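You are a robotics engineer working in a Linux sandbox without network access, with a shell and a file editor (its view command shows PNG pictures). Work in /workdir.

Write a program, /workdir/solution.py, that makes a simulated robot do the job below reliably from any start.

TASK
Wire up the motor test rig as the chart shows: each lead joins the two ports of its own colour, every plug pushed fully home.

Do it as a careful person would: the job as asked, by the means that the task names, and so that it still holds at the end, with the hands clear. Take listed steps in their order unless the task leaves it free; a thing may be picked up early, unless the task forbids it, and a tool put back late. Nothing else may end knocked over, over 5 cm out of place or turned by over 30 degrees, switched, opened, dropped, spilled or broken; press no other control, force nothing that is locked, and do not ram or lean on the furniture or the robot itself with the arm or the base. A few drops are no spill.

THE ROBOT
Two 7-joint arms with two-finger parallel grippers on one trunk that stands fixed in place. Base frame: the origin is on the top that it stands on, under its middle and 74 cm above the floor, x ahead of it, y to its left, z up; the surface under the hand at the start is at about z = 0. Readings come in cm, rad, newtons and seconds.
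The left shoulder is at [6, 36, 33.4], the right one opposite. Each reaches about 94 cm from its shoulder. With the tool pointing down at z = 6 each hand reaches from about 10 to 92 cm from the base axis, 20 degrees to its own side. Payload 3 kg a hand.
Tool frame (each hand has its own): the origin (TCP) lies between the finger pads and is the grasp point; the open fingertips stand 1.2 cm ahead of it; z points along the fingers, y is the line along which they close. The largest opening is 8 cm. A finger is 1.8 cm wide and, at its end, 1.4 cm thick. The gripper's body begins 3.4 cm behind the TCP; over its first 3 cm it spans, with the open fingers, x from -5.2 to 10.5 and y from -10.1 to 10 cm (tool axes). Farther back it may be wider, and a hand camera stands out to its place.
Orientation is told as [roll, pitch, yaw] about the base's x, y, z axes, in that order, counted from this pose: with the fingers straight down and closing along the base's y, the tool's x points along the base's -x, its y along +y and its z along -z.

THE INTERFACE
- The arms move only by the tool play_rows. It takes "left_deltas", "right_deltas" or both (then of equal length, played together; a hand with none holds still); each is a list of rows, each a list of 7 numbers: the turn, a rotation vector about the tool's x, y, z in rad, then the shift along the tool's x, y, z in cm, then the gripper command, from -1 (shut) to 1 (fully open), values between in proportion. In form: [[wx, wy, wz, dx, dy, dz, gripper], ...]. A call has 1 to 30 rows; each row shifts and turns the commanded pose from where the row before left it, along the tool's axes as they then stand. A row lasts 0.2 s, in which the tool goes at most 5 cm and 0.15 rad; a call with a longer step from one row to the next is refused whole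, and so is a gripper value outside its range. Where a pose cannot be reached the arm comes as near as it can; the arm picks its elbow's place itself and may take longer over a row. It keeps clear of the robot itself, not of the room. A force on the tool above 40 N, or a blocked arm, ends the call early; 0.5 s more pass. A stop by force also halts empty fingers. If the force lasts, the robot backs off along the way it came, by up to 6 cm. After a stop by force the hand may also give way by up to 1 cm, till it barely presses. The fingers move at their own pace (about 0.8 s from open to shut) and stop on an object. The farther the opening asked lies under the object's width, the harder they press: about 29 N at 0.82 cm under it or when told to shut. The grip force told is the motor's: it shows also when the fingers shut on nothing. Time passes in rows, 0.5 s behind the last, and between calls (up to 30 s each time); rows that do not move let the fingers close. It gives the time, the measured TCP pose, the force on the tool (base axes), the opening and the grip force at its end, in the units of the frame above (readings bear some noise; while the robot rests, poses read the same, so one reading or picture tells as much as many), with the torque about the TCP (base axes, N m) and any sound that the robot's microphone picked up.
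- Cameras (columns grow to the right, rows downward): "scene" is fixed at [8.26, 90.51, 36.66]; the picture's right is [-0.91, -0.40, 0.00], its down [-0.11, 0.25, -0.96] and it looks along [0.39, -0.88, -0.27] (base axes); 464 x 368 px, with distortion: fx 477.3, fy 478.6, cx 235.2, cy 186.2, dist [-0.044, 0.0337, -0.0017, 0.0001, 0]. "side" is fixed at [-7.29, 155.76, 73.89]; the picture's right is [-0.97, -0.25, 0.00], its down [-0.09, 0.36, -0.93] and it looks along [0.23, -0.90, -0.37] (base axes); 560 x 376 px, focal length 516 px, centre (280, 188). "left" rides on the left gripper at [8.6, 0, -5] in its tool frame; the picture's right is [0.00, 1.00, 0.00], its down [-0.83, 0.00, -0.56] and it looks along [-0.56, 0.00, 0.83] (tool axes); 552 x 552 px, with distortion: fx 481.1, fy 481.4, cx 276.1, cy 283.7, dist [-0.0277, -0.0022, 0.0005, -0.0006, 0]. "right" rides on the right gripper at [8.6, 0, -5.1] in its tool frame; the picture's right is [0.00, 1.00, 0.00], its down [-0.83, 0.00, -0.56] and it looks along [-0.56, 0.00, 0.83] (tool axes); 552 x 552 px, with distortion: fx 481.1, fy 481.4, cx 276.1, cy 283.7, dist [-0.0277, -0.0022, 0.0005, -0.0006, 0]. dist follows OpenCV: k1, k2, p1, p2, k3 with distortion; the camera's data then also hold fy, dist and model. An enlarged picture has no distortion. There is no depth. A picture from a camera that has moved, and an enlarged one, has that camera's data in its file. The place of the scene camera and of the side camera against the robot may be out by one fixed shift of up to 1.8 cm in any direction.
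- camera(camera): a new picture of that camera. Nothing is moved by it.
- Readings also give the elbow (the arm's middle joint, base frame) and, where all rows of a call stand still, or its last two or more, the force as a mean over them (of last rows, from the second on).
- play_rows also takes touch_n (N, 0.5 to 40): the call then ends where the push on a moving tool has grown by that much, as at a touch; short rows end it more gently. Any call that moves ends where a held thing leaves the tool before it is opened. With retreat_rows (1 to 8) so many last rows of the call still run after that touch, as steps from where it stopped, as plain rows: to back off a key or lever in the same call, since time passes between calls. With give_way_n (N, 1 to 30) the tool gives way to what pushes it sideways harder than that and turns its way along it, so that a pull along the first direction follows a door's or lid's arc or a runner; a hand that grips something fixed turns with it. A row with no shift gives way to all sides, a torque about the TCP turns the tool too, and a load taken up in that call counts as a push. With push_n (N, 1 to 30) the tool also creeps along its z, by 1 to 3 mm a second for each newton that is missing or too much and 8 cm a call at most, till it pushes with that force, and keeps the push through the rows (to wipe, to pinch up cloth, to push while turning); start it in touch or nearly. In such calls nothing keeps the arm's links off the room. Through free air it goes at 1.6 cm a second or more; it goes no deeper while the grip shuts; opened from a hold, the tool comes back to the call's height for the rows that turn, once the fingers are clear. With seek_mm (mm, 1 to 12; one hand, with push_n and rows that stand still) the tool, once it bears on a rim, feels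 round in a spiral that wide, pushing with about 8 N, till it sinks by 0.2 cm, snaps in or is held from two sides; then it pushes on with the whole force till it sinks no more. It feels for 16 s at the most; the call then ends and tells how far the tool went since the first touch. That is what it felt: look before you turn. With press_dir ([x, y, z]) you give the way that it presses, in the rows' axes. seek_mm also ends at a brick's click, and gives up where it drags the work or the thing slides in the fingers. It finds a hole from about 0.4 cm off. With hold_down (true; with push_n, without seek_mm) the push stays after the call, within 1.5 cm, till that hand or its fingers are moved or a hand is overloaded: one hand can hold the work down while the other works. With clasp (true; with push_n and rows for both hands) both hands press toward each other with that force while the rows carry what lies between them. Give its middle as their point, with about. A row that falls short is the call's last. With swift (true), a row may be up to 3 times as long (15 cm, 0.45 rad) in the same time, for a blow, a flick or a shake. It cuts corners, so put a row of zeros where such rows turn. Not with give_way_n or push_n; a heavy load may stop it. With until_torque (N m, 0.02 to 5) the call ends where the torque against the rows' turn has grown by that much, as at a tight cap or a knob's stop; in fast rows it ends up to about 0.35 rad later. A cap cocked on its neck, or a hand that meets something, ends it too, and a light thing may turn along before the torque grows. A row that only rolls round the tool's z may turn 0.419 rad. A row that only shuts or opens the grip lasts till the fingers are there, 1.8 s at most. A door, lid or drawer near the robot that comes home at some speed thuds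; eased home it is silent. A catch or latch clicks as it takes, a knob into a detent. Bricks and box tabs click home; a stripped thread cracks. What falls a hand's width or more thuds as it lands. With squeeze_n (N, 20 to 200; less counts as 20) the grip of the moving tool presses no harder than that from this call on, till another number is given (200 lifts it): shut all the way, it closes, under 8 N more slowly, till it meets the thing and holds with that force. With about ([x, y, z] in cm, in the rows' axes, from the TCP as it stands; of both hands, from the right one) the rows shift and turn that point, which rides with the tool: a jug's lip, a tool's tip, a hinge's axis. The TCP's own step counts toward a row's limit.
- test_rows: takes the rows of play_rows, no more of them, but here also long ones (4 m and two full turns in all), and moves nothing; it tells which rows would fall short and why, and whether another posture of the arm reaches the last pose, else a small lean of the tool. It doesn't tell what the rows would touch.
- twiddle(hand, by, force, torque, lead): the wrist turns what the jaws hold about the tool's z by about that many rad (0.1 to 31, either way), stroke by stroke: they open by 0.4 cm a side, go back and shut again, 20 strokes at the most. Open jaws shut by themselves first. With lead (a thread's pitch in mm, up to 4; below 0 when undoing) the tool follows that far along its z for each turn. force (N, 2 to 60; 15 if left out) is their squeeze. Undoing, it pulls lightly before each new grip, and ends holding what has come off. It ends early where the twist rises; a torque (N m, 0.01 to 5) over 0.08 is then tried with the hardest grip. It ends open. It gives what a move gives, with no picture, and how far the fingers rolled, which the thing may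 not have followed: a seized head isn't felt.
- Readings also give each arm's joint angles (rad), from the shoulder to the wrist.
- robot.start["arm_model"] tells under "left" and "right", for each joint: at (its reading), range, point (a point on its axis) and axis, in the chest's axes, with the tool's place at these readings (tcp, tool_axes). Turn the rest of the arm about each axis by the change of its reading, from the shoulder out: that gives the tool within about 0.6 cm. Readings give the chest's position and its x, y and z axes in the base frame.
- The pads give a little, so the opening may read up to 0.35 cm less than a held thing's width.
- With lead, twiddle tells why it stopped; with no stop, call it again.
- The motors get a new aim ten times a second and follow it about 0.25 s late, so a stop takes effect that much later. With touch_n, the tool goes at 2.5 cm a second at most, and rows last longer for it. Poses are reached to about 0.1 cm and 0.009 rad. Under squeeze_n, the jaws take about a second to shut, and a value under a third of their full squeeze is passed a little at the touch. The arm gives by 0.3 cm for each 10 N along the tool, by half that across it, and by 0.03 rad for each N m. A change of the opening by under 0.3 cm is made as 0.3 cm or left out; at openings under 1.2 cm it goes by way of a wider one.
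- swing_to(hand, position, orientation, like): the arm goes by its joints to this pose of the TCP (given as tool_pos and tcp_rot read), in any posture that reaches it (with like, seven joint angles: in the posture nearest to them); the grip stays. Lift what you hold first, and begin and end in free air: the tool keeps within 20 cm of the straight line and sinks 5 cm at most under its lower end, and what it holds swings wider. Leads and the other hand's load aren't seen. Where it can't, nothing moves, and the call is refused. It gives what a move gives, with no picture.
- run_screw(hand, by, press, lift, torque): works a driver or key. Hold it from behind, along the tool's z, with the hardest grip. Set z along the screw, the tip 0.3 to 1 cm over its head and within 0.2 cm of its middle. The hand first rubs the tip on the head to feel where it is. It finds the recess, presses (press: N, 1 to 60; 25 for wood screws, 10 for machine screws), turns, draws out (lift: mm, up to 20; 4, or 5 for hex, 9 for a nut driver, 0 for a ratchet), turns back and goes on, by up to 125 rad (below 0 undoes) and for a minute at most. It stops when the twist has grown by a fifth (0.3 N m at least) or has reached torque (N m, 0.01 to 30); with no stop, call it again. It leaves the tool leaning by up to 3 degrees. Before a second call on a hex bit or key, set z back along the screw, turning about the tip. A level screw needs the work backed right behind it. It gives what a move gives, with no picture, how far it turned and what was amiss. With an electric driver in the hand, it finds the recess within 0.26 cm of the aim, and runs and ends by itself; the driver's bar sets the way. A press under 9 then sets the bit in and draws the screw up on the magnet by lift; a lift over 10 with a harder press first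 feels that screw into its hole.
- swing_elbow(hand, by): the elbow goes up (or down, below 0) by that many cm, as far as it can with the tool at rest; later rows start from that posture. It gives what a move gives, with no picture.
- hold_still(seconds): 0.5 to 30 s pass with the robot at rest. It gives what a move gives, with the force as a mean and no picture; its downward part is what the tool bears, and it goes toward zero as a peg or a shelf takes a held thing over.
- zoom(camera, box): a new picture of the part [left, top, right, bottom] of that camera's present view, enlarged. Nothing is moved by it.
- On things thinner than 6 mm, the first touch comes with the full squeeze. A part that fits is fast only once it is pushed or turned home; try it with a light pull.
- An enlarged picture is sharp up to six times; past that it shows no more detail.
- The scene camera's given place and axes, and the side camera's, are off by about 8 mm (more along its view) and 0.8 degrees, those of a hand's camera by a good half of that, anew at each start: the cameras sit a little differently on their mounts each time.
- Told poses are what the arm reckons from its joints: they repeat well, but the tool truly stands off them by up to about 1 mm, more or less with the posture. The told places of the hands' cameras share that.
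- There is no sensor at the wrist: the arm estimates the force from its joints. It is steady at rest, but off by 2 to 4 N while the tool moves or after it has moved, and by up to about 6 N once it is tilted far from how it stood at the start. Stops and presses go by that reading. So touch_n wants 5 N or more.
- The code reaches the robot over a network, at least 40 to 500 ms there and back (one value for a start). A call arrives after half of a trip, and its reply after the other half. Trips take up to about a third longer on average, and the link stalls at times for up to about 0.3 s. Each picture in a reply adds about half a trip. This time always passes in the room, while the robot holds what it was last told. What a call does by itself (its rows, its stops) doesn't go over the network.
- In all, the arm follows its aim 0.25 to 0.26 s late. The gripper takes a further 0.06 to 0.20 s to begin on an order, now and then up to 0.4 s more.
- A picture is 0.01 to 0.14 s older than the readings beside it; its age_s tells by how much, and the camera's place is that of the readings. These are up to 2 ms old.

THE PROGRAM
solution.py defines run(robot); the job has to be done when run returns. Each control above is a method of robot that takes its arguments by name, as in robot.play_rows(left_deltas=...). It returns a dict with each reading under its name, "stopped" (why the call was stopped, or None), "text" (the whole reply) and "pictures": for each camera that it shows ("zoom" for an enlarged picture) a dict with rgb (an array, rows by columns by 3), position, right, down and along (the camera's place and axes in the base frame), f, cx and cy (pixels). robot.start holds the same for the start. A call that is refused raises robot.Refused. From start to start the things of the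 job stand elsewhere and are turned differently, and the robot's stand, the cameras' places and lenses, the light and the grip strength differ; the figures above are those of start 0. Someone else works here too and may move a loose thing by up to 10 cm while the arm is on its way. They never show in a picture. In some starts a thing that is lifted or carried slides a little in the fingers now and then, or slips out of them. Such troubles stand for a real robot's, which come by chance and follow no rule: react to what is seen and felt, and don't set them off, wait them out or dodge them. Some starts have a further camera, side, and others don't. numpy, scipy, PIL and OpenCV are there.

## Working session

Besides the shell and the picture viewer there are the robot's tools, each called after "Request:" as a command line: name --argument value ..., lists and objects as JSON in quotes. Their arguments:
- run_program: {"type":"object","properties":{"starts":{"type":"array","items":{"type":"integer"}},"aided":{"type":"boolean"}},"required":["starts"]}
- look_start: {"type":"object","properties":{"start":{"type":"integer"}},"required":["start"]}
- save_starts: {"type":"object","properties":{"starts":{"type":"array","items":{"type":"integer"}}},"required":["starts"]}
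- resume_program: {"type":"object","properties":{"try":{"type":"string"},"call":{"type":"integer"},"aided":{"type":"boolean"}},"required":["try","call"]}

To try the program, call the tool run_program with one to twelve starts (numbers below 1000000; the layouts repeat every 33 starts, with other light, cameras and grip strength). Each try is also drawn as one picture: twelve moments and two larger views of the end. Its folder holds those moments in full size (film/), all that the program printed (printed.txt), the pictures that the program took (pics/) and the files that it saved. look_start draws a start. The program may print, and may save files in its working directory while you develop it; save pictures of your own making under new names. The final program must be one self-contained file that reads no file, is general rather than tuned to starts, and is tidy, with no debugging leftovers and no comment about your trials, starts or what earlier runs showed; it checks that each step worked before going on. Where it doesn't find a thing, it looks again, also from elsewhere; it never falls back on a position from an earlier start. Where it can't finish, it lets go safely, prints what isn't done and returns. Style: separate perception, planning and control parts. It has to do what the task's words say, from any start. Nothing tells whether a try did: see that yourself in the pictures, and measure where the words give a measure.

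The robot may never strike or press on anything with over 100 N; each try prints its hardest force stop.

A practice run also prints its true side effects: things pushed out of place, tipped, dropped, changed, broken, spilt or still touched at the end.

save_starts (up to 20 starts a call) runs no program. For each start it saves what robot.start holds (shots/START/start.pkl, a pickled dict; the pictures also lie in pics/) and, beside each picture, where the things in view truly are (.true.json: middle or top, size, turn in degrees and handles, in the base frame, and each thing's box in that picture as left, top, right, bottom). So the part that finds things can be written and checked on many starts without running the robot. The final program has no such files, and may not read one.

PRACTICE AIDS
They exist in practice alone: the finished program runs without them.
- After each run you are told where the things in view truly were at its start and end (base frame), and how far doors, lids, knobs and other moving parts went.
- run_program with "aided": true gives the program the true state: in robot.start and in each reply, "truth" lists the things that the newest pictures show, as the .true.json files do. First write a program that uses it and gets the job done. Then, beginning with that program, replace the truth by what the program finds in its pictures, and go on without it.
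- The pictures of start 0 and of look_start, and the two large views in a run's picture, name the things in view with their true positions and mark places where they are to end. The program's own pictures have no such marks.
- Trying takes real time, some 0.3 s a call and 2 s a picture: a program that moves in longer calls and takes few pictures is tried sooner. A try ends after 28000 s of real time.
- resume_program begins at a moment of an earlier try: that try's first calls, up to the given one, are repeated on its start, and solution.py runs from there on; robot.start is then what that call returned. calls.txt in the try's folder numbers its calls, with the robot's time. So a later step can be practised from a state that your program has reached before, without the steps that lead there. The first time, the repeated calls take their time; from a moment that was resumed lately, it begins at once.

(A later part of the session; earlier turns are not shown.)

```bash
cd /workdir && sed -n 341,680p src/i_job.py
```

```text
        hold = inverse(pose) @ plug if errand.shape.keyed else grip
        self.loads[hand] = Load(errand.shape, hold, errand.anchor, curl, np.sign(curl[0]))
        return hand

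    def draw_out(self, hand, port):
        del self.room.seated[port]
        self.hands.shift(hand, 2.5 * UP, 0.25)
        self.hands.pops = 0

    def hover(self, pick):
        self.rest(other(pick.hand))
        self.hands.fingers(pick.hand, PICK_OPENING + 1.5)
        if not self.go(pick.hand, pick.hover):
            raise Trouble("there is no way to the lead")

    def grasp(self, hand, pose, opening, widths, slow=1.4):
        """Come in along the fingers and shut them; what they hold has to be as wide as expected."""
        self.hands.opening[hand] = opening
        self.hands.slide(hand, backed(pose, slow), 1.2)
        self.hands.touch(hand, pose, 12, 0.25)
        if length((self.hands.pose(hand) - pose)[:3, 3]) > 0.4:
            raise Trouble("something is in the fingers' way")
        self.hands.fingers(hand, 0)
        if self.hands.reading["stopped"]:
            self.hands.back(hand, 0.08)
            self.hands.fingers(hand, 0)
        if not widths[0] < self.hands.width(hand) < widths[1]:
            raise Trouble("the grasp missed")

    def take_up(self, hand, load, toward=np.zeros(3)):
        self.loads[hand] = load
        self.floor.forget(load.shape.colour)
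        pose = self.hands.pose(hand)
        _, top, _ = self.planner.lift(hand, self.hands.joints(hand), pose, load, toward)
        rise = min(top[2, 3] - pose[2, 3], 3)
        self.hands.trace(hand, [shifted(pose, rise * UP), top], 1.5, exact=False)

    # --- passing a plug on -------------------------------------------------------------------------

    def hand_over(self, giver, errand):
        """Pass the plug to the other hand, which takes it from behind, pointing along the fingers."""
        shape, taker, load = errand.shape, other(giver), self.loads[giver]
        grip, insertions = self.planner.takers_grip(taker, errand)
        for meeting in self.planner.meetings(giver, self.hands.joints(giver), load, errand, grip, insertions)[:6]:
            if self.go(giver, meeting.giving, load):
                self.hands.fingers(taker, TAKE_OPENING)
                if self.go(taker, meeting.hover):
                    break
        else:
            raise Trouble("the hands cannot meet")
        view = self.eyes.grip_view(taker, giver, shape.centre(load.hold), 7)
        seen, fit = track_plug(view, 0.1, shape, load.hold, (0.2, 0.02, 0.15, 0.02, 0.15))
        pose = self.hands.pose(giver) @ (seen if fit > 0.5 else load.hold) @ turn("z", meeting.roll) @ inverse(grip)
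        self.grasp(taker, pose, TAKE_OPENING, (0.8, 1.35))
        hold = grip @ turn("z", -meeting.roll if shape.keyed else 0)
        self.loads = {taker: Load(shape, hold, load.anchor, meeting.curl, meeting.outlet)}
        away = backed(self.hands.pose(giver), HOVER)
        for opening in PICK_OPENING + np.array((1, 2.5)):
            self.hands.fingers(giver, opening)
            if not self.hands.touch(giver, away, 10, 0.5):
                break
        self.rest(giver)
        self.measure_hold(taker)

    def measure_hold(self, hand, spread=TAKEN, least_fit=0.25):
        """See how the plug sits in the fingers; tells how far the camera has it beside their middle."""
        load, shape = self.loads[hand], self.loads[hand].shape
        view = self.eyes.grip_view(hand, hand, shape.points(load.hold, 1.8)[0], 5)
        hold, fit = track_plug(view, 0.03, PlugShape(shape.colour, load.hold), load.hold, spread)
        if shape.keyed:
            blade, blade_fit = track_blade([view], shape, hold)
            hold, fit = (blade, blade_fit) if blade_fit > 0.6 else (hold, fit)
        hold = hold if fit > 0.4 else load.hold
        if fit < least_fit or hold[2, 2] < np.cos(20 * DEG):
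            raise Trouble("the plug sits badly in the fingers")
        load.hold = centred(hold)
        return hold[1, 3]

    # --- plugging in and putting down --------------------------------------------------------------

    def plug_in(self, hand, errand):
        shape, load, self.room.rig = errand.shape, self.loads[hand], self.rigs[hand]
        ways = self.planner.insertions(hand, errand, load.hold, (0, np.pi) if shape.keyed else ROLLS,
                                       self.hands.joints(hand), load.curl)
        way = self.lay_down(hand, errand, ways) if load.anchor is None else self.go_over_port(hand, ways)
        self.push_home(hand, errand, way.roll)
        self.leave_plug(hand, errand)

    def push_home(self, hand, errand, roll, sweep=False):
        if errand.shape.keyed:
            self.push_blade_home(hand, errand, roll)
        else:
            self.push_pin_home(hand, errand, roll, sweep)

    def leave_plug(self, hand, errand):
        """Press a plug that has snapped in right down, and let go of it."""
        load, watch = self.loads.pop(hand), PortWatch(errand.port, errand.shape)
        port = self.room.port(errand.port)
        self.room.seated.pop(errand.port, None)
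        cramped = self.planner.finger_clearance(self.hands.pose(hand), 1.1) < 0.3
        self.room.seated[errand.port] = BEARINGS[bearing_of(self.hands.pose(hand)[:3, :3] @ load.curl)]
        if cramped:     # the fingertips may have come down on the rig
            self.hands.relax(hand)
            self.regrip(hand, shifted(self.hands.pose(hand), 0.35 * UP))
        self.hands.ease_in(hand, 20)
        self.hands.relax(hand)
        self.loosen(hand)
        watch.take_in(self.eyes.port_view(hand, port), self.room.rig)
        self.hands.shift(hand, max(port[2] + OVER_CABLES - self.hands.pose(hand)[2, 3], 0.1) * UP)
        self.withdraw(hand, load.outlet)
        self.rest(hand)
        if watch.is_amiss():
            raise Trouble("the plug does not look home")

    def seat_again(self, shape, port, rise):
        """Push on a plug that stands high. If that was in vain, a cable may lie under it: then it is put in anew."""
        self.pushes[port] += 1
        if self.pushes[port] > 5:
            raise Trouble("it does not go further in")
        partner, = set(self.ports[shape.colour]) - {port}
        errand = self.planner.errand(shape, port, partner if partner in self.room.seated else None)
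        hand = self.grasp_standing(errand, rise)
        if self.pushes[port] % 2:
            self.hands.ease_in(hand, 24)
        else:
            self.draw_out(hand, port)
            axes = inverse(seated_pose(self.room.rig, port, shape)) @ self.hands.pose(hand) @ self.loads[hand].hold
            self.push_home(hand, errand, np.arctan2(axes[1, 0], axes[0, 0]), sweep=True)
        self.leave_plug(hand, errand)

    def go_over_port(self, hand, ways):
        """Go to the first of the insertions to which there is a way, and give it."""
        for way in ways[:4]:
            if self.go(hand, way.hover, self.loads[hand]):
                return way
        raise Trouble("there is no way to the port")

    def lay_down(self, hand, errand, ways):
        """Go to the port so that the lead's other plug comes to lie beside the rig; gives the insertion."""
        load = self.loads[hand]
        for first, poses, way in itertools.islice(self.planner.lay_downs(hand, errand, ways, load.curl), 4):
            if self.go(hand, first, load):
                out = unit((poses[0] - way.pose)[:3, 3] * (1, 1, 0))
                self.hands.trace(hand, poses[1:], 1.2)
                self.planner.note_laying(errand.port, out)
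                self.spots[load.shape.colour] = self.room.port(errand.port) + 12 * out
                return way
        raise Trouble("there is no way to lay the lead down")

    def push_pin_home(self, hand, errand, roll, sweep):
        """Line the pin up with its hole, feel for that, and push till the plug snaps in."""
        load, shape, port = self.loads[hand], errand.shape, self.room.port(errand.port)
        seat = seated_pose(self.room.rig, errand.port, shape) @ turn("z", roll)
        favoured = unit((self.spots[shape.colour] - port if load.anchor is None else port - load.anchor) * (1, 1, 0))
        entries = self.planner.entries(errand, load, seat @ inverse(load.hold), favoured)
        for tried, shifts in enumerate(itertools.islice(entries, sweep, 4 + sweep)):
            self.hands.slide(hand, shifted(seat @ inverse(load.hold), (shape.pin + 2.5) * UP), 1.0)
            aside = self.measure_hold(hand, PUSHED, 0.66) if tried else self.measure_hold(hand, CARRIED)
            tool = shifted(seat, self.disc_offset(hand, port)) @ inverse(shifted(load.hold, (0, aside, 0)))
            self.hands.trace(hand, [shifted(tool, by) for by in shifts], 0.6)
            snapped = self.hands.press(hand, 10, seek_mm=4)
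            *astray, height = (self.hands.pose(hand) - tool)[:3, 3]
            if -0.2 < height < shape.pin - 0.25 and length(np.array(astray)) < 0.45:
                if snapped or self.twist_home(hand) or self.grip_anew(hand, seat) and self.twist_home(hand):
                    return
            self.hands.relax(hand)
        self.hands.shift(hand, 3 * UP)
        raise Trouble("the plug did not snap in")

    def disc_offset(self, hand, place):
        """By how much the hand's camera has a port off its place; nothing, where it is not clearly seen."""
        offset = locate_discs(self.eyes.close_view(hand, place, 5), place[None], 0.2)[0] - place
        return offset if length(offset) < 0.3 else np.zeros(3)

    def twist_home(self, hand):
        """Push on a pin that has entered its hole, twisting it to and fro if it binds; tells whether it snapped in."""
        if self.hands.ease_in(hand, 24):
            return True
        tip = self.loads[hand].hold[:3, 3]
        spins = self.planner.twisting(hand, self.hands.joints(hand), self.hands.pose(hand), tip)
        return any(not self.hands.reading["stopped"] and self.hands.rock(hand, 25, spins, tip) for _ in range(2))

    def grip_anew(self, hand, seat):
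        """Take a plug that has slid in the fingers straight again; tells whether it stood in its hole for that."""
        load = self.loads[hand]
        self.hands.relax(hand)
        if not self.hands.is_caught(hand):
            return False
        load.hold = make_pose(load.hold[2, 3] * UP)
        home = seat @ inverse(load.hold)
        rise = max((self.hands.pose(hand) - home)[2, 3], 0.3, 0.45 - self.planner.finger_clearance(home, 1.1))
        self.regrip(hand, shifted(home, rise * UP))
        return True

    def regrip(self, hand, pose):
        self.hands.fingers(hand, RELEASE_OPENING)
        self.hands.slide(hand, pose, 0.3)
        self.hands.fingers(hand, 0)

    def push_blade_home(self, hand, errand, roll):
        """Line the blade up with its slot, tap about for that, and push till the plug snaps in."""
        for _ in range(4):
            mouth = self.line_up_blade(hand, errand, roll)
            if self.tap_for_slot(hand, mouth) and self.rock_home(hand):
                return
            self.hands.relax(hand)
            self.hands.shift(hand, 3.5 * UP)
            self.measure_hold(hand, PUSHED)
        raise Trouble("the plug did not snap in")

    def line_up_blade(self, hand, errand, roll):
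        """Measure the blade in the fingers against several backgrounds, and the port from close by.
        Gives the plug's pose with its tip in the slot's mouth."""
        load, shape, views = self.loads[hand], errand.shape, []
        mouth = shifted(seated_pose(self.room.rig, errand.port, shape), shape.pin * UP)
        for height in (7.5, 5, 2.5):
            self.hands.slide(hand, shifted(mouth @ turn("z", roll) @ inverse(load.hold), height * UP))
            views.append(self.eyes.grip_view(hand, hand, load.hold[:3, 3], 4))
        hold, fit = track_blade(views, shape, load.hold)
        load.hold = hold if fit > 0.58 else load.hold
        self.hands.shift(hand, 1.5 * UP)
        ways = [way for half in (0, np.pi)
                for way in self.planner.insertions(hand, errand, load.hold, [roll + half], self.hands.joints(hand))]
        mouth = mouth @ turn("z", self.go_over_port(hand, ways).roll)
        self.hands.slide(hand, shifted(mouth @ inverse(load.hold), 2.5 * UP))
        return shifted(mouth, self.disc_offset(hand, mouth[:3, 3]))

    def tap(self, hand, plug):
        """Set the held plug down lightly at this pose; gives where it came to rest."""
        load, now = self.loads[hand], self.hands.pose(hand)
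        goal = plug @ inverse(load.hold)
        self.hands.trace(hand, [shifted(now, ((goal - now)[2, 3] + 0.5) * UP), shifted(goal, 0.5 * UP),
                                shifted(goal, 0.3 * UP)], 0.7)
        self.hands.touch(hand, shifted(goal, -0.9 * UP), 7, 0.08)
        return self.hands.pose(hand) @ load.hold

    def tap_for_slot(self, hand, mouth):
        """Tap till the blade sinks into the slot; tells whether it did.

        The picture leaves the tip's place open along the line of sight, which a tap beside the slot settles."""
        load, search = self.loads[hand], SlotSearch(mouth)
        tip = self.tap(hand, shifted(mouth @ make_pose((0, 0.6, 0)), 0.3 * UP))[:3, 3]
        sight = tip - (self.hands.pose(hand) @ CAMERA)[:3, 3]
        load.hold = shifted(load.hold, (mouth[2, 3] - tip[2]) * sight / sight[2] @ self.hands.pose(hand)[:3, :3])
        for _ in range(9):
            plug = self.tap(hand, search.best())
            depth = (mouth - plug)[2, 3]
            if depth > BEVEL or depth > 0.09 and self.twist_into_slot(hand, mouth):
                return True
            search.rule_out(plug)
        return False

    def twist_into_slot(self, hand, mouth):
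        """Twist a blade that bears on the slot's bevel, each way as long as it sinks; tells whether it got past."""
        hold, steps = self.loads[hand].hold, 0
        self.hands.press(hand, 8)
        for way in (1, -1, 1):
            deepest = depth = (mouth - self.hands.pose(hand) @ hold)[2, 3]
            while way * steps < 4 and depth > deepest - 0.025:
                if self.hands.heard("snap") or depth > BEVEL + 0.07:
                    return True
                self.hands.rock(hand, 8, [way * 1.3 * DEG * hold[:3, 2]] * 3, hold[:3, 3])
                depth, steps = (mouth - self.hands.pose(hand) @ hold)[2, 3], steps + way
                deepest = max(deepest, depth)
        return depth > BEVEL - 0.05

    def rock_home(self, hand):
        """Push on a blade that has entered its slot, rocking it where it binds; tells whether it snapped in."""
        tip, leaning = self.loads[hand].hold[:3, 3], np.zeros(3)
        snapped = self.hands.heard("snap") or self.hands.ease_in(hand, 24)
        for lean in np.array(ROCKING) * DEG:
            if snapped:
                break
            snapped, leaning = self.hands.rock(hand, 24, [(lean - leaning) / 5] * 5, tip), lean
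        return snapped or self.hands.press(hand, 30, seek_mm=1)

    def set_down(self, hand):
        """Lay what the hand holds on a bare part of the table, and let go of it there."""
        load = self.loads.pop(hand, None)
        if load is None:
            return
        self.spots[load.shape.colour] = self.hands.pose(hand)[:3, 3]
        if self.hands.width(hand) > 0.12:
            self.take_up(hand, load)
            del self.loads[hand]
            for first, poses in itertools.islice(self.planner.set_downs(hand, self.hands.joints(hand), load), 4):
                if self.go(hand, first, load):
                    self.spots[load.shape.colour] = (0.3 * poses[0] + 0.7 * poses[-1])[:3, 3]
                    self.hands.trace(hand, poses[1:-1], 1.2)
                    self.hands.touch(hand, poses[-1], 8, 0.4)
                    break
            else:
                pose = self.hands.pose(hand)
                self.hands.touch(hand, shifted(pose, -self.planner.headroom(pose, load) * UP), 8, 1.0)
            self.let_go(hand, load.outlet)

    def let_go(self, hand, outlet=0):
        """Open the fingers a little, and draw them off the plug and its cable."""
        if self.hands.opening[hand] > 5 or np.abs(self.hands.joints(hand) - self.planner.rests[hand]).max() < 0.1:
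            return
        self.loosen(hand)
        self.withdraw(hand, outlet)

    def loosen(self, hand):
        self.hands.fingers(hand, max(self.hands.opening[hand], RELEASE_OPENING))
        self.hands.back(hand, 2.2)

    def withdraw(self, hand, outlet):
        """Rise from between the cables; where one hangs on a finger, go back and try another way."""
        start, taken = self.hands.pose(hand), None
        for opening, step, rise in self.planner.withdrawals(hand, self.hands.joints(hand), start, outlet):
            if taken is not None:
                self.hands.trace(hand, [taken[0], start], 1.1, exact=False)
            self.hands.fingers(hand, opening)
            self.hands.play(hand, np.vstack([step, rise[:2]]))
            taken = rise
            if not self.hands.play(hand, rise[2:], touch_n=5):
                break
        else:
            self.hands.play(hand, straight(self.hands.pose(hand), taken[-1], 0.3))
        self.hands.fingers(hand, 6)


def centred(hold):
    """The hold once the fingers have pressed the plug into their middle plane."""
    along = hold[:3, 2]
    return shifted(tilted(hold, np.cross(along, unit(along * (1, 0, 1)))), (0, -hold[1, 3], 0))


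def run(robot):
    job = Job(robot)
    job.wire_up()
    print(f"Leads not done: {', '.join(job.undone())}." if job.undone() else "All leads are wired.")
```

```bash
cd /workdir && cat src/h1_hands.py src/e_arm.py; cat dev/b.sh dev/sub.py dev/rr.py
```

```text
# =============================================================================
# Control: the hands and their cameras
# =============================================================================

class Hands:
    """The robot's calls, with its latest readings and the hands' commanded openings."""

    def __init__(self, robot):
        self.robot = robot
        self.reading = robot.start
        self.opening = {hand: 8.0 for hand in HANDS}
        self.pops = 0           # how often a plug was heard to come out

    def ask(self, tool, **arguments):
        try:
            return getattr(self.robot, tool)(**arguments)
        except self.robot.Refused as refusal:
            raise Refusal(f"{tool} was refused ({refusal})") from refusal

    def call(self, tool, **arguments):
        self.reading = self.ask(tool, **arguments)
        self.pops += self.heard("pop")

    def pose(self, hand):
        roll, pitch, yaw = self.reading[hand + "_tcp_rot"]
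        return tool_pose(self.reading[hand + "_tool_pos"], yaw, pitch, roll)

    def joints(self, hand):
        return np.array(self.reading[hand + "_joint angles"])

    def width(self, hand):
        return self.reading[hand + "_grip_width"]

    def force(self, hand):
        return np.array(self.reading[hand + "_ft_force"])

    def state(self):
        return {hand: (self.joints(hand), self.width(hand)) for hand in HANDS}

    def heard(self, sound):
        return any(line.startswith("heard") and sound in line for line in self.reading["text"].splitlines())

    def play(self, hand, poses, **options):
        """Lead the tool through the poses; tells why it was stopped, if it was."""
        steps = inverse(np.concatenate([self.pose(hand)[None], poses[:-1]])) @ poses
        rows = np.column_stack([Rotation.from_matrix(steps[:, :3, :3]).as_rotvec(), steps[:, :3, 3],
                                np.full(len(steps), self.opening[hand] / 4 - 1)])
        rows[:, :6] = rows[:, :6].round(6)
        for first in range(0, len(rows), 30):
            self.call("play_rows", **{hand + "_deltas": rows[first:first + 30].tolist()}, **options)
            if self.reading["stopped"]:
                break
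        return self.reading["stopped"]

    def slide(self, hand, goal, step=2.5):
        self.trace(hand, [goal], step)

    def trace(self, hand, corners, step, exact=True):
        """Go straight from corner to corner; if exact, the last has to be reached."""
        stopped = self.play(hand, chained([self.pose(hand), *corners], step))
        if exact and not stopped and not self.is_at(hand, corners[-1]):     # an arm that began bent ends beside it
            stopped = self.play(hand, straight(self.pose(hand), corners[-1], step))
        if stopped or exact and not self.is_at(hand, corners[-1]):
            raise Trouble(f"the {hand} hand did not get there ({stopped or 'out of reach'})")

    def is_at(self, hand, pose):
        return length((self.pose(hand) - pose)[:3, 3]) < 0.6 and angle_between(self.pose(hand), pose) < 0.06

    def shift(self, hand, by, step=1.0):
        """Move the tool by so much, as far as it goes."""
        self.play(hand, straight(self.pose(hand), shifted(self.pose(hand), by), step))

    def back(self, hand, distance):
        self.shift(hand, -distance * self.pose(hand)[:3, 2])

    def stand(self, hand, rows=1, **options):
        return self.play(hand, np.array([self.pose(hand)] * rows), **options)

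    def fingers(self, hand, opening):
        if opening != self.opening[hand] or abs(opening - self.width(hand)) > 0.3:
            self.opening[hand] = opening
            self.stand(hand)

    def press(self, hand, force, rows=2, **options):
        """Push straight down till the force is reached; tells whether a plug snapped in."""
        self.stand(hand, rows, push_n=force, press_dir=(-self.pose(hand)[2, :3]).tolist(), **options)
        return self.heard("snap")

    def ease_in(self, hand, force):
        """Press, and give way sideways so that the plug does not bind."""
        return self.press(hand, force, 8, give_way_n=2)

    def relax(self, hand):
        """Take most of a push off, so that the bent arm does not spring forward when the fingers open."""
        self.ease_in(hand, 5)

    def is_caught(self, hand):
        """Whether what the hand holds resists small moves to both sides."""
        across, forces = self.pose(hand)[:3, 1], []
        for by in (0.3, -0.6, 0.3):
            self.shift(hand, by * across, 0.15)
            forces.append(self.force(hand) @ across)
        return forces[1] - forces[0] > 9

    def touch(self, hand, goal, force, step):
        """Go slowly toward the goal till the hand meets something; tells whether it did."""
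        return self.play(hand, straight(self.pose(hand), goal, step), touch_n=force)

    def rock(self, hand, force, spins, pivot):
        """Keep pushing while the tool makes small turns about a point in its frame; tells whether a plug snapped in."""
        rows = [[*spin, 0, 0, 0, self.opening[hand] / 4 - 1] for spin in np.vstack([spins, np.zeros((3, 3))]).tolist()]
        self.call("play_rows", **{hand + "_deltas": rows}, push_n=force, about=pivot.tolist())
        return self.heard("snap")

    def swing(self, hand, arm, joints):
        """Go to the posture by the joints; where the robot declines that, lead the tool along the same way.
        Tells whether the arm came to about that posture."""
        poses = arm.poses(joint_line(self.joints(hand), joints))
        try:
            self.call("swing_to", hand=hand, position=poses[-1, :3, 3].tolist(), like=joints.tolist(),
                      orientation=Rotation.from_matrix(poses[-1, :3, :3] @ TOOL_DOWN).as_euler("xyz").tolist())
        except Refusal:
            self.play(hand, chained([self.pose(hand), *poses[1:]], 3))
        if self.reading["stopped"]:
            raise Trouble(f"the {hand} arm was stopped ({self.reading['stopped']})")
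        return self.is_at(hand, poses[-1]) and np.abs(self.joints(hand) - joints).max() < 0.3

    def picture(self, hand):
        return self.ask("camera", camera=hand)["pictures"][hand]

    def enlarged(self, hand, box):
        return self.ask("zoom", camera=hand, box=[int(round(v)) for v in box])["pictures"]["zoom"]


# =============================================================================
# Planning: the arms, the room, and ways through it
# =============================================================================

def finger_balls(opening):
    """The fingers as balls (x, y, z, radius) in the tool frame."""
    y = opening / 2
    return np.array([ball for s in (-1, 1) for ball in (
        *[(x, s * (y + d), 0.85, 0.36) for x in (-0.56, 0.56) for d in (0.35, 1.05)],
        (0, s * (y + 0.8), -0.3, 0.95), (0, s * (y + 1.3), -2.2, 1.3))])


FINGER_BALLS = len(finger_balls(0))
PALM_BALLS = np.array([*[(x, y, -4.2, 0.8) for x in (-1.25, 1.25) for y in np.linspace(-9.4, 9.4, 11)],
                       *[(0, y, -7.2, 3.1) for y in np.linspace(-7.2, 7.2, 7)],
                       *[(x, y, -9.0, 1.0) for x in (-1.6, 1.6) for y in (-9.3, 9.3)],
                       *[(-4.4, y, z, 0.85) for y in (-1.2, 1.2) for z in (-6.3, -8.5)],
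                       (9.0, 0, -5.7, 1.8), (7.0, 0, -7.6, 0.8), (5.5, 0, -9.0, 0.8),
                       (0, 6.5, -13.5, 2.8), (0, 0, -13.0, 4.8), (0, 0, -18.0, 5.0), (0, 0, -23.5, 5.5)])


def hand_balls(opening):
    return np.vstack([finger_balls(opening), PALM_BALLS])


def ball_gap(centres, radii, other_centres, other_radii, fingers=True):
    """The least gap between the balls of two hands or arms, with or without that between their fingers."""
    squares = ((centres ** 2).sum(-1)[:, :, None] + (other_centres ** 2).sum(-1)[:, None]
               - 2 * centres @ other_centres.swapaxes(1, 2))
    gaps = np.sqrt(np.maximum(squares, 0)) - radii[:, None] - other_radii
    if not fingers:
        gaps[:, :FINGER_BALLS, :FINGER_BALLS] = np.inf
    return gaps.min((1, 2))


class Arm:
    """Kinematics of one arm, for many postures at once."""

    def __init__(self, start, hand):
        model = start["arm_model"][hand]
        chest = make_pose(start["chest position"], np.array(start["chest axes"]).T)
        self.side = 1 if hand == "left" else -1
        self.at = np.array(model["at"])
        self.points = apply(chest, model["point"])
        self.axes = unit(np.array(model["axis"]) @ chest[:3, :3].T)
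        self.tool = chest @ make_pose(model["tcp"], Rotation.from_matrix(np.array(model["tool_axes"]).T).as_matrix())
        self.low, self.high = np.array(model["range"]).T
        self.skew = np.array([np.cross(np.eye(3), axis) for axis in self.axes])

    def frames(self, joints):
        """The tool's poses, and a point on each joint's axis with that axis."""
        change = (joints - self.at)[..., None, None]
        turns = np.eye(3) + np.sin(change) * self.skew + (1 - np.cos(change)) * (self.skew @ self.skew)
        axes, shift = np.tile(np.eye(3), (len(joints), 1, 1)), np.zeros((len(joints), 3))
        points, lines = [], []
        for i in range(7):
            points.append(axes @ self.points[i] + shift)
            lines.append(axes @ self.axes[i])
            axes = axes @ turns[:, i]
            shift = points[-1] - axes @ self.points[i]
        poses = np.tile(np.eye(4), (len(joints), 1, 1))
        poses[:, :3, :3], poses[:, :3, 3] = axes @ self.tool[:3, :3], axes @ self.tool[:3, 3] + shift
        return poses, np.stack(points, 1), np.stack(lines, 1)

    def poses(self, joints):
        return self.frames(joints)[0]

    def margins(self, joints):
        return np.minimum(joints - self.low, self.high - joints)

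    def step(self, joints, goals, ease=0.0, damping=1e-4, turning=1.0):
        """One least-squares step toward the goals; ease moves the elbow toward a restful posture."""
        poses, points, lines = self.frames(joints)
        jacobian = np.concatenate([np.cross(lines, poses[:, None, :3, 3] - points) / 100, turning * lines], 2)
        spin = Rotation.from_matrix(goals[..., :3, :3] @ poses[:, :3, :3].transpose(0, 2, 1)).as_rotvec()
        error = np.concatenate([(goals[..., :3, 3] - poses[:, :3, 3]) / 100, turning * spin], 1)
        wish = np.maximum(0.55 - (joints - self.low), 0) - np.maximum(0.55 - (self.high - joints), 0)
        wish[:, 2] -= 0.12 * joints[:, 2]
        elbow = points[:, 3]
        outward = self.side * np.cross(lines[:, :3], elbow[:, None] - points[:, :3])[..., 1]
        wish[:, :3] += 0.003 * outward * (np.clip(self.side * elbow[:, 1:2], 20, 36) - self.side * elbow[:, 1:2])
        wish *= ease
        need = error - (wish[:, None] @ jacobian)[:, 0]
        gram = jacobian.transpose(0, 2, 1) @ jacobian + damping * np.eye(6)
        move = wish + (jacobian @ np.linalg.solve(gram, need[..., None]))[..., 0]
        return joints + move / np.maximum(1, np.abs(move).max(1, keepdims=True) / 0.6), length(error)

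    def follow(self, joints, goals):
        """The postures that the arm takes by itself on a short way to the goals."""
        for _ in range(4):
            joints, error = self.step(joints, goals)
        return joints, error < 3e-3

    def strain(self, joints):
        """How awkward postures are; infinite where they will not do."""
        margins = self.margins(joints)
        elbow = self.frames(joints)[1][:, 3]
        cost = (np.maximum(1 - margins / 0.5, 0) ** 2).sum(1) + 0.2 * joints[:, 2] ** 2
        fit = (margins > [0.2, 0.2, 0.2, 0.07, 0.25, 0.27, 0.27]).all(1)
        return np.where(fit & (elbow[:, 2] > 42) & (np.abs(elbow[:, 1] * self.side - 26) < 13), cost, np.inf)

    def postures(self, goals, near=None, pull=0.15):
        """The best posture for each goal, and its cost: its strain, and pull for each rad away from near."""
        seeds = np.array([[0.5, 0.2, 0, 2.3, a, 0.8, b] for a in (-1.6, 0, 1.6) for b in (-2.8, -0.8, 1.2)])
        joints, targets = np.tile(seeds, (len(goals), 1)), np.repeat(goals, len(seeds), 0)
        for i in range(26):
            joints, error = self.step(joints, targets, ease=0.7 * (i < 22), damping=2e-3 if i < 18 else 1e-4)
            joints = np.clip(joints, self.low, self.high)
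        cost = np.where(error < 2e-3, self.strain(joints), np.inf).reshape(len(goals), -1)
        joints = joints.reshape(len(goals), -1, 7)
        if near is not None:
            cost = cost + pull * length(joints - near[..., None, :])
        return joints[np.arange(len(goals)), cost.argmin(1)], cost.min(1)

    def balls(self, joints, opening):
        """Centres and radii of balls that fill the arm, the hand first."""
        poses, points, lines = self.frames(joints)
        hand = hand_balls(opening)
        shoulder, upper, elbow, wrist = (points[:, i] for i in (0, 2, 3, 4))
        along, across = -self.side * lines[:, 4], lines[:, 5]
        links = [(wrist, 5.5), (wrist + 8 * across, 5.5), (wrist - 9 * along + 8 * across, 4.0),
                 (wrist - 17 * along + 6 * across, 4.5), (wrist - 25 * along + across, 6.0),
                 (wrist - 33 * along, 6.5), (elbow - 5 * lines[:, 3], 6.5), (elbow + 5 * lines[:, 3], 6.5),
                 (0.25 * shoulder + 0.75 * upper, 7.0)]
        centres = np.concatenate([apply(poses, hand[:, :3]), np.stack([c for c, _ in links], 1)], 1)
        return centres, np.r_[hand[:, 3], [r for _, r in links]]
#!/bin/bash
cd /workdir; python3 dev/build.py dev/x_dev.py dev/x_res.py dev/${1:-x_t1}.py; python3 dev/smoke.py 2>&1 | tail -8; python3 -m pyflakes solution.py 2>/dev/null | grep undefined
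def sub(f,a,b):
    f='/workdir/src/'+f; s=open(f).read(); assert s.count(a)==1,(f,a[:60],s.count(a)); open(f,'w').write(s.replace(a,b))
def between(f,a,z,b):
    f='/workdir/src/'+f; s=open(f).read(); assert s.count(a)==1,(f,a,s.count(a)); i=s.index(a); j=s.index(z,i+len(a)); open(f,'w').write(s[:i]+b+s[j:])
import re,glob,collections,numpy as np,sys
C=collections.Counter()
for f in sorted(glob.glob(f'runs/{sys.argv[1]}/log.txt')):
    L=[l for l in open(f) if l.lstrip().startswith('#')]
    for a,b in zip(L,L[1:]):
        if "'touch_n': 5}" in b:
            P=[np.fromstring(re.search(r'\[(.*?)\]',x)[1],sep=' ') for x in (a,b)]; d=np.linalg.norm(P[1]-P[0]); w=float(re.search(r' w ([\d.]+)',b)[1])
            C[(round(w),int(d//4*4))]+=1
            if d<9 and 'changed' not in b: print(f[5:17],b[:75].strip(),round(d,1))
print(sorted(C.items()))
```

```bash
cd /workdir && ls -t dev/*.py | head -8; f=$(ls -t dev/*.py | head -1); cat $f | head -60; cat dev/env.py; cat dev/x_t1.py; cat dev/x_res.py; cat dev/x_dev.py
```

```text
dev/rr.py
dev/x_e15.py
dev/taps.py
dev/x_dev.py
dev/x_e14.py
dev/pp.py
dev/tw.py
dev/sg.py
import re,glob,collections,numpy as np,sys
C=collections.Counter()
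for f in sorted(glob.glob(f'runs/{sys.argv[1]}/log.txt')):
    L=[l for l in open(f) if l.lstrip().startswith('#')]
    for a,b in zip(L,L[1:]):
        if "'touch_n': 5}" in b:
            P=[np.fromstring(re.search(r'\[(.*?)\]',x)[1],sep=' ') for x in (a,b)]; d=np.linalg.norm(P[1]-P[0]); w=float(re.search(r' w ([\d.]+)',b)[1])
            C[(round(w),int(d//4*4))]+=1
            if d<9 and 'changed' not in b: print(f[5:17],b[:75].strip(),round(d,1))
print(sorted(C.items()))
import sys,glob,pickle,json,time
for _p in sorted(glob.glob('/workdir/src/*.py')): exec(compile(open(_p).read(),_p,'exec'))
PORTS=list(zip('blue yellow orange blue yellow orange black red white white red black'.split(),PORT_PLACES))
np.set_printoptions(precision=2,suppress=True,linewidth=170)
def start(k): return pickle.load(open(f'/workdir/shots/{k}/start.pkl','rb'))
def loadpic(path):
    c=json.load(open(path[:-4]+'.json')); c['rgb']=cv2.imread(path)[:,:,::-1].copy(); return c
def survey(k):
    return pickle.load(open(sorted(glob.glob(f'/workdir/runs/*_start{k}/survey.pkl'))[-1],'rb'))
def save(ims,cols,path='/workdir/dev/a.png',scale=1):
    h=max(i.shape[0] for i in ims); w=max(i.shape[1] for i in ims); out=[]
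    for i in ims:
        if i.ndim==2: i=np.dstack([i]*3)
        o=np.zeros((h+2,w+2,3),np.uint8); o[:i.shape[0],:i.shape[1]]=np.clip(i,0,255); out.append(o)
    while len(out)%cols: out.append(out[0]*0)
    a=np.vstack([np.hstack(out[i:i+cols]) for i in range(0,len(out),cols)])
    cv2.imwrite(path,cv2.resize(a,None,fx=scale,fy=scale,interpolation=cv2.INTER_AREA)[:,:,::-1])
def own_balls(tool,opening):
    b=finger_balls(opening); return apply(tool,b[:,:3]),b[:,3]+0.15
CAL=pickle.load(open('/workdir/dev/cal.pkl','rb'))
def views_of(k,tags=('over',)):
    L=survey(k); P={h:Palette(View(p,CAL[k][h][0],own_balls(T,8)),CAL[k][h][1]) for t,h,p,_,T in L if t=='mid'}
    return [View(p,CAL[k][h][0],own_balls(T,8),P[h]) for t,h,p,_,T in L if t in tags]
def true_plugs(k):
    T={}
    for l in survey(k):
        for t in l[3]:
            if t['name'].endswith('plug'): T[(t['name'],tuple(t['centre']))]=t
    return list(T.values())

def room_of(k,V=None):
    room=Room(); room.rig=CAL[k]['left'][1]; F=Floor()
    for v in (V or views_of(k))[::-1]: F.take_in(v,room)
    room.chart=find_chart(F); return room,F
def draw_plug(im,v,sh,pose,S=1,col=(255,0,255)):
    for rings in ([(sh.pin,sh.radius),(sh.shoulder,sh.radius),(sh.neck,.25)],[(0.05,.13),(.2,.2),(sh.pin,.2)]):
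        p,_=outline(v,pose,np.concatenate([ring(r,32)-b*UP for b,r in rings])); u=(v.project(apply(pose,p))+.5)*S-.5
        for x in u: cv2.circle(im,np.round(x).astype(int).tolist(),1,col,-1)
def unpack(d):
    P=None
    if d['palette']: P=Palette.__new__(Palette); P.__dict__.update(d['palette'])
    R=d['pose']; pic=dict(rgb=cv2.imdecode(d['jpg'],1)[:,:,::-1],position=R[:3,3],right=R[:3,0],down=R[:3,1],along=R[:3,2],f=d['focal'][0],fy=d['focal'][1],cx=d['centre'][0],cy=d['centre'][1],dist=d['dist'])
    return View(pic,np.eye(4),d['balls'],P,d.get('span',42))
def rundir(x=None):
    import os
    L=sorted(glob.glob(f'/workdir/runs/*_start{x}' if x is not None and '_' not in str(x) else f'/workdir/runs/{x or "*"}'),key=os.path.getmtime); return L[-1]
def fits_of(x=None): return pickle.load(open(rundir(x)+'/fits.pkl','rb'))
def picmap(d):
    import os,re
    P=sorted((p for p in glob.glob(d+'/pics/*.png') if not os.path.basename(p).startswith('000_')),key=lambda p:int(os.path.basename(p).split('_')[0]))
    N=[int(m[1]) for l in open(d+'/log.txt') if (m:=re.match(r'\s+#(\d+) (camera|zoom)',l)) and 'REFUSED' not in l]
    return dict(zip(N,P[len(P)-len(N):]))
def run(robot):
    def body(job):
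        job.ROUNDS=4; job.ATTEMPTS=5; job.wire_up()
    dev_run(robot,body)
    _print(len(Dev.job.room.seated),Dev.job.undone(),' / '.join(Dev.msgs)[:600])
MODEL={'left': {'at': [-0.16424, -0.19181, 0.00349, 2.44625, 0.00087, 0.88837, -0.16144], 'range': [[-2.86234, 2.86234], [-1.72788, 1.72788], [-2.86234, 2.86234], [0.10472, 3.03687], [-2.86234, 2.86234], [-0.57596, 3.12414], [-3.64774, 2.07694]], 'point': [[6.0, 36.0, 0.0], [6.0, 36.0, 0.0], [0.06, 35.01, 31.02], [8.05, 36.31, 32.6], [42.58, 41.93, 14.74], [42.58, 41.93, 14.74], [51.25, 43.34, 4.03]], 'axis': [[0.0, 0.0, -1.0], [-0.1635, 0.9865, 0.0], [0.1881, 0.0312, -0.9817], [-0.1602, 0.9871, 0.0007], [-0.7652, -0.1246, 0.6316], [-0.1608, 0.987, -0.0001], [0.0011, 0.0003, 1.0]], 'slides': [False, False, False, False, False, False, False], 'tcp': [51.24, 43.33, -5.97], 'tool_axes': [[-1.0, 0.0, 0.0011], [0.0, 1.0, -0.0003], [-0.0011, -0.0003, -1.0]]}, 'right': {'at': [0.31119, -0.07278, 0.09826, 2.17747, 0.00855, 1.03515, 0.40352], 'range': [[-2.86234, 2.86234], [-1.72788, 1.72788], [-2.86234, 2.86234], [0.10472, 3.03687], [-2.86234, 2.86234], [-0.57596, 3.12414], [-3.64774, 2.07694]], 'point': [[6.0, -36.0, 0.0], [6.0, -36.0, 0.0], [3.81, -36.7, 31.52], [11.36, -33.43, 32.12], [45.57, -18.69, 19.66], [45.57, -18.69, 19.66], [53.67, -15.21, 8.98]], 'axis': [[0.0, 0.0, 1.0], [-0.3063, 0.9519, 0.0], [-0.0693, -0.0223, 0.9973], [-0.3979, 0.9174, -0.0071], [0.791, 0.3391, -0.5092], [-0.3939, 0.9192, 0.0003], [0.0012, 0.0008, -1.0]], 'slides': [False, False, False, False, False, False, False], 'tcp': [53.68, -15.2, -1.02], 'tool_axes': [[-1.0, -0.0013, -0.0012], [-0.0013, 1.0, 0.0008], [0.0012, 0.0008, -1.0]]}}
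def resumed(robot):
    robot.start.setdefault('arm_model',MODEL); P=robot.start['pictures']=dict(robot.start.get('pictures') or {})
    for c in ('left','right'): P[c]=robot.camera(camera=c)['pictures'][c]
    for k,v in {'chest position': [0.01, 0.0, 33.41], 'chest axes': [[1.0, 0.0004, 0.0], [-0.0004, 1.0, 0.0], [0.0, 0.0, 1.0]]}.items(): robot.start.setdefault(k,v)
    return robot
import pickle,time,traceback,functools
np.set_printoptions(precision=2,suppress=True,linewidth=200)
class Dev:
    F=None; n=0; robot=None; fits=[]; job=None; truth=None; depth=0; quiet=False; states=[]
def note(*a): print(*a,file=Dev.F); Dev.F.flush()
class Spy:
    def __init__(s,r): s.r=r; s.start=r.start; s.Refused=r.Refused
    def __getattr__(s,name):
        def f(**k):
            Dev.n+=1
            try: r=getattr(s.r,name)(**k)
            except s.Refused as e: note(f'   #{Dev.n} {name} REFUSED',str(e)[:300]); raise
            if 'truth' in r and r['truth']: Dev.truth=r['truth']
            if 'stopped' in r and 'left_tool_pos' in r:
                h=k.get('hand') or ('left' if 'left_deltas' in k else 'right')
                extra=[l for l in r['text'].splitlines() if l.startswith('heard') or 'short' in l or 'slid' in l]
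                o={a:b for a,b in k.items() if a not in('hand','left_deltas','right_deltas','position','orientation','like','press_dir','about')}
                if not Dev.quiet or r['stopped']: note(f'   #{Dev.n} t{r["t"]:.0f} {name[:4]} {h[0]}',np.array(r[h+'_tool_pos']),np.round(np.array(r[h+'_tcp_rot'])/DEG).astype(int),'w',r[h+'_grip_width'],'F',np.array(r[h+'_ft_force']).round(0),o or '',(r['stopped'] or '').split('; the commanded')[0].split('hand): ')[-1],' '.join(extra)[:300])
            else: note(f'   #{Dev.n} {name}',k)
            return r
        return f
def brief(a):
    if isinstance(a,PlugShape): return a.colour
    if isinstance(a,Errand): return f'{a.shape.colour}>{a.port}'
    if isinstance(a,Load): return f'curl{a.curl}'
    if isinstance(a,(str,int,np.integer)): return str(a)
    return '.'
def trace(cls,name):
    f=getattr(cls,name)
    @functools.wraps(f)
    def g(self,*a,**k):
        note(f'> {name}',*map(brief,a),'cpu',round(time.process_time()))
        return f(self,*a,**k)
    setattr(cls,name,g)
def pack(v):
    ok,b=cv2.imencode('.jpg',v.image.astype(np.uint8)[:,:,::-1],[cv2.IMWRITE_JPEG_QUALITY,97,cv2.IMWRITE_JPEG_SAMPLING_FACTOR,cv2.IMWRITE_JPEG_SAMPLING_FACTOR_444])
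    return dict(jpg=b,pose=v.pose,focal=v.focal,centre=v.centre,dist=v.dist,**v.dev)
_vi=View.__init__
def _vinit(s,picture,mount=np.eye(4),balls=((),()),palette=None,*a,**k):
    _vi(s,picture,mount,balls,palette,*a,**k); s.dev=dict(span=(a or (42,))[0],balls=balls,palette=palette and dict(vars(palette)),n=Dev.n,truth=Dev.truth,tools=Dev.job and {h:(Dev.job.hands.pose(h),Dev.job.hands.width(h)) for h in HANDS})
View.__init__=_vinit
def logged(kind,views,shape,guess,pose,fit,**more):
    d=inverse(guess)@pose; c=apply(pose,(0,0,-shape.end/2))
    T=[t for t in (Dev.truth or []) if t['name']==shape.colour+' plug']
    t=min(T,key=lambda t:length(c-t['centre'])) if T else None
    held=kind in('hold','blade'); t=None if kind not in('rest','near') else t
    note('   fit',len(Dev.fits),kind,shape.colour,*(('tip',pose[:3,3],'tilt',np.round(pose[:2,2]/DEG),'abs',round((np.arctan2(pose[1,0],pose[0,0])/DEG+90)%180-90)) if held else (c,'slope',round(np.arcsin(pose[2,2])/DEG))),'moved',shape.centre(d)+shape.middle*UP,d[:2,2],'roll',round(np.arctan2(d[1,0],d[0,0])/DEG),'fit',np.round(fit,2),*(('| err',c-t['centre'],t['tilt']) if t and length(c-t['centre'])<4 else ()))
    Dev.fits.append(dict(kind=kind,views=[pack(v) for v in views],colour=shape.colour,guess=guess,pose=pose,fits=fit,n=Dev.n,**more))
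def caller(): return traceback.extract_stack()[-3].name
_fit,_track,_rest,_blade=fit_plug,track_plug,locate_resting_plug,track_blade
def fit_plug(views,doubts,shape,guess,spread,*a):
    r=_fit(views,doubts,shape,guess,spread,*a)
    if caller()=='pick_up': logged('near',views,shape,guess,*r)
    return r
def track_plug(view,doubt,shape,hold,spread):
    r=_track(view,doubt,shape,hold,spread); logged('over' if caller()=='hand_over' else 'hold',[view],shape,hold,*r); return r
def locate_resting_plug(views,shape,guess,room):
    r=_rest(views,shape,guess,room); logged('rest',views,shape,guess,*r); return r
def track_blade(V,shape,hold):
    r=_blade(V,shape,hold); logged('blade',V,shape,hold,*r); return r
_tap=Job.tap
def _ltap(s,hand,plug):
    Dev.quiet=True
    try: r=_tap(s,hand,plug)
    finally: Dev.quiet=False
    m=min((shifted(seated_pose(s.room.rig,p,PlugShape('white')),.92*UP) for p in (8,9)),key=lambda m:length((m-r)[:3,3])); d=inverse(m)@r; e=inverse(m)@plug
    note(f'   #{Dev.n} tap want',e[:2,3],'got',d[:3,3],'tw',round((np.arctan2(d[1,0],d[0,0])/DEG+90)%180-90),'F',np.round(s.hands.reading[hand+'_ft_force']),'snap'*s.hands.heard('snap')); return r
Job.tap=_ltap
_ld=Job.lay_down
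def _lld(s,hand,errand,ways):
    w=_ld(s,hand,errand,ways); c=w.pose[:3,:3]@s.loads[hand].curl; note('   curl',round(np.arctan2(c[1],c[0])/DEG)%360); return w
Job.lay_down=_lld
_up=Planner.useful_picks
def _lup(s,errand,plug,curl):
    r=_up(s,errand,plug,curl)
    if not r:
        note('   no useful pick; picks:',len(s.picks(errand.shape,plug)),'state',len(Dev.states))
        Dev.states.append(dict(colour=errand.shape.colour,port=errand.port,anchor_port=errand.anchor_port,plug=plug,curl=curl,room=pickle.dumps(vars(s.room)),seen=s.floor.seen.astype(np.float16),shares={k:v.astype(np.float16) for k,v in s.floor.shares.items()},mishaps=s.mishaps))
    return r
Planner.useful_picks=_lup
for _n in [n for n in vars(Job) if n not in('__init__','go','go_to_any','rest','look_at','wired','errand','grasp','hover','take_up','let_go','tap','look_from_side','go_over_port','disc_offset','attempt','loose_plugs','look_for','loosen','withdraw','undone','push_home','draw_out','ROUNDS','ATTEMPTS') and not n.startswith('__') and callable(getattr(Job,n)) and not isinstance(vars(Job)[n],staticmethod)]: trace(Job,_n)
def snap(tag,point=None):
    J=Dev.job; R=J.hands.robot
    try:
        h=min(HANDS,key=lambda h:J.hands.pose(h)[2,3]); p=J.hands.pose(h)[:3,3]
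        note('   SNAP',tag); R.camera(camera=h); R.camera(camera=other(h))
        v=View(R.start['pictures']['scene']); u=np.clip(v.project(p*(1,1,.6)),(70,70),(394,298)); R.zoom(camera='scene',box=[int(x) for x in np.r_[u-70,u+70]])
    except Exception as e: note('snap failed',e)
_rec=Job.recover
def _lrec(s):
    if any(np.abs(s.hands.joints(h)-s.planner.rests[h]).max()>.1 for h in HANDS): snap('recover')
    return _rec(s)
Job.recover=_lrec
_sd=Job.set_down
def _lsd(s,hand):
    had=hand in s.loads; c=had and s.loads[hand].shape.colour; r=_sd(s,hand)
    if had: note('   set down at',s.spots[c])
    return r
Job.set_down=_lsd
_do=Job.disc_offset
def _ldo(s,hand,place):
    r=_do(s,hand,place); note('   disc',r); return r
Job.disc_offset=_ldo
def dev_run(robot,body):
    Dev.F=open('log.txt','w')
    try:
        Dev.job=Job(Spy(robot)); body(Dev.job)
    except Exception as e:
        traceback.print_exc(file=Dev.F); print('EXC',str(e)[:100])
    if Dev.job: pickle.dump((Dev.job.rigs,[pack(v) for v in getattr(Dev.job,'port_views',[])],dict(Dev.job.room.seated)),open('ports.pkl','wb'))
    pickle.dump(Dev.snaps,open('snaps.pkl','wb')); pickle.dump(Dev.zooms,open('zooms.pkl','wb'))
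    pickle.dump(Dev.states,open('states.pkl','wb'))
    pickle.dump(Dev.fits,open('fits.pkl','wb')); Dev.F.close()

_ti=PortWatch.take_in
def _lti(s,view,rig):
    before=s.signs; _ti(s,view,rig); s.fits=[round(s.signs-before,1)]; s.open=s.signs<-2.4; c=apply(rig,PORT_PLACES[s.port]); T=[round(t['centre'][2]-c[2]-1.05,1) for t in Dev.truth or () if 'plug' in t['name'] and length((t['centre']-c)[:2])<.6]
    Dev.zooms.append((s.port,dict(pack(view),rig=rig,who=caller(),rise=s.rises[-1],fit=s.fits[-1],weight=s.weights[-1],open=s.open,true=T)))
    if not s.open: note('   port',s.port,np.round([s.rises[-1],s.fits[-1],s.weights[-1]],2),T)
PortWatch.take_in=_lti
_print=print; Dev.msgs=[]
def print(*a,**k):
    if 'file' in k: return _print(*a,**k)
    m=' '.join(map(str,a)); note('TROUBLE',m); Dev.msgs.append(f'#{Dev.n} '+m.replace(' lead:',':').replace('the ','').replace('no plug can be taken where it lies','NG').split('; commanded')[0][:60])
_ic=Hands.is_caught
def _lic(s,hand):
    r=_ic(s,hand); note('   caught',r); return r
Hands.is_caught=_lic

Dev.snaps={}; Dev.zooms=[]
_cn=Job.connect
def _lcn(s,errand):
    Dev.snaps[Dev.n]=pickle.dumps(dict(rigs=s.rigs,ports=s.ports,spots=s.spots,room=vars(s.room),mounts=s.eyes.mounts,palettes={h:vars(p) for h,p in s.eyes.palettes.items()},mishaps=s.planner.mishaps,laid=s.planner.laid)); return _cn(s,errand)
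Job.connect=_lcn
def restore(job,blob):
    S=pickle.loads(blob); job.rigs,job.ports,job.spots=S['rigs'],S['ports'],S['spots']; vars(job.room).update(S['room']); job.eyes.mounts=S['mounts']; job.planner.mishaps=S['mishaps']; job.planner.laid=S['laid']
    for h,d in S['palettes'].items(): P=job.eyes.palettes[h]=Palette.__new__(Palette); vars(P).update(d)
    for h in HANDS: job.hands.opening[h]=min(8,job.hands.width(h))
_pl=Hands.play
def _lpl(s,hand,poses,**o):
    r=_pl(s,hand,poses,**o)
    if r and o.get('touch_n')==5:
        note('   GUARD',(s.force(hand)@s.pose(hand)[:3,:3]).round(1)); Dev.msgs.append(f'#{Dev.n} G'); s.robot.camera(camera=hand)
    return r
Hands.play=_lpl
```

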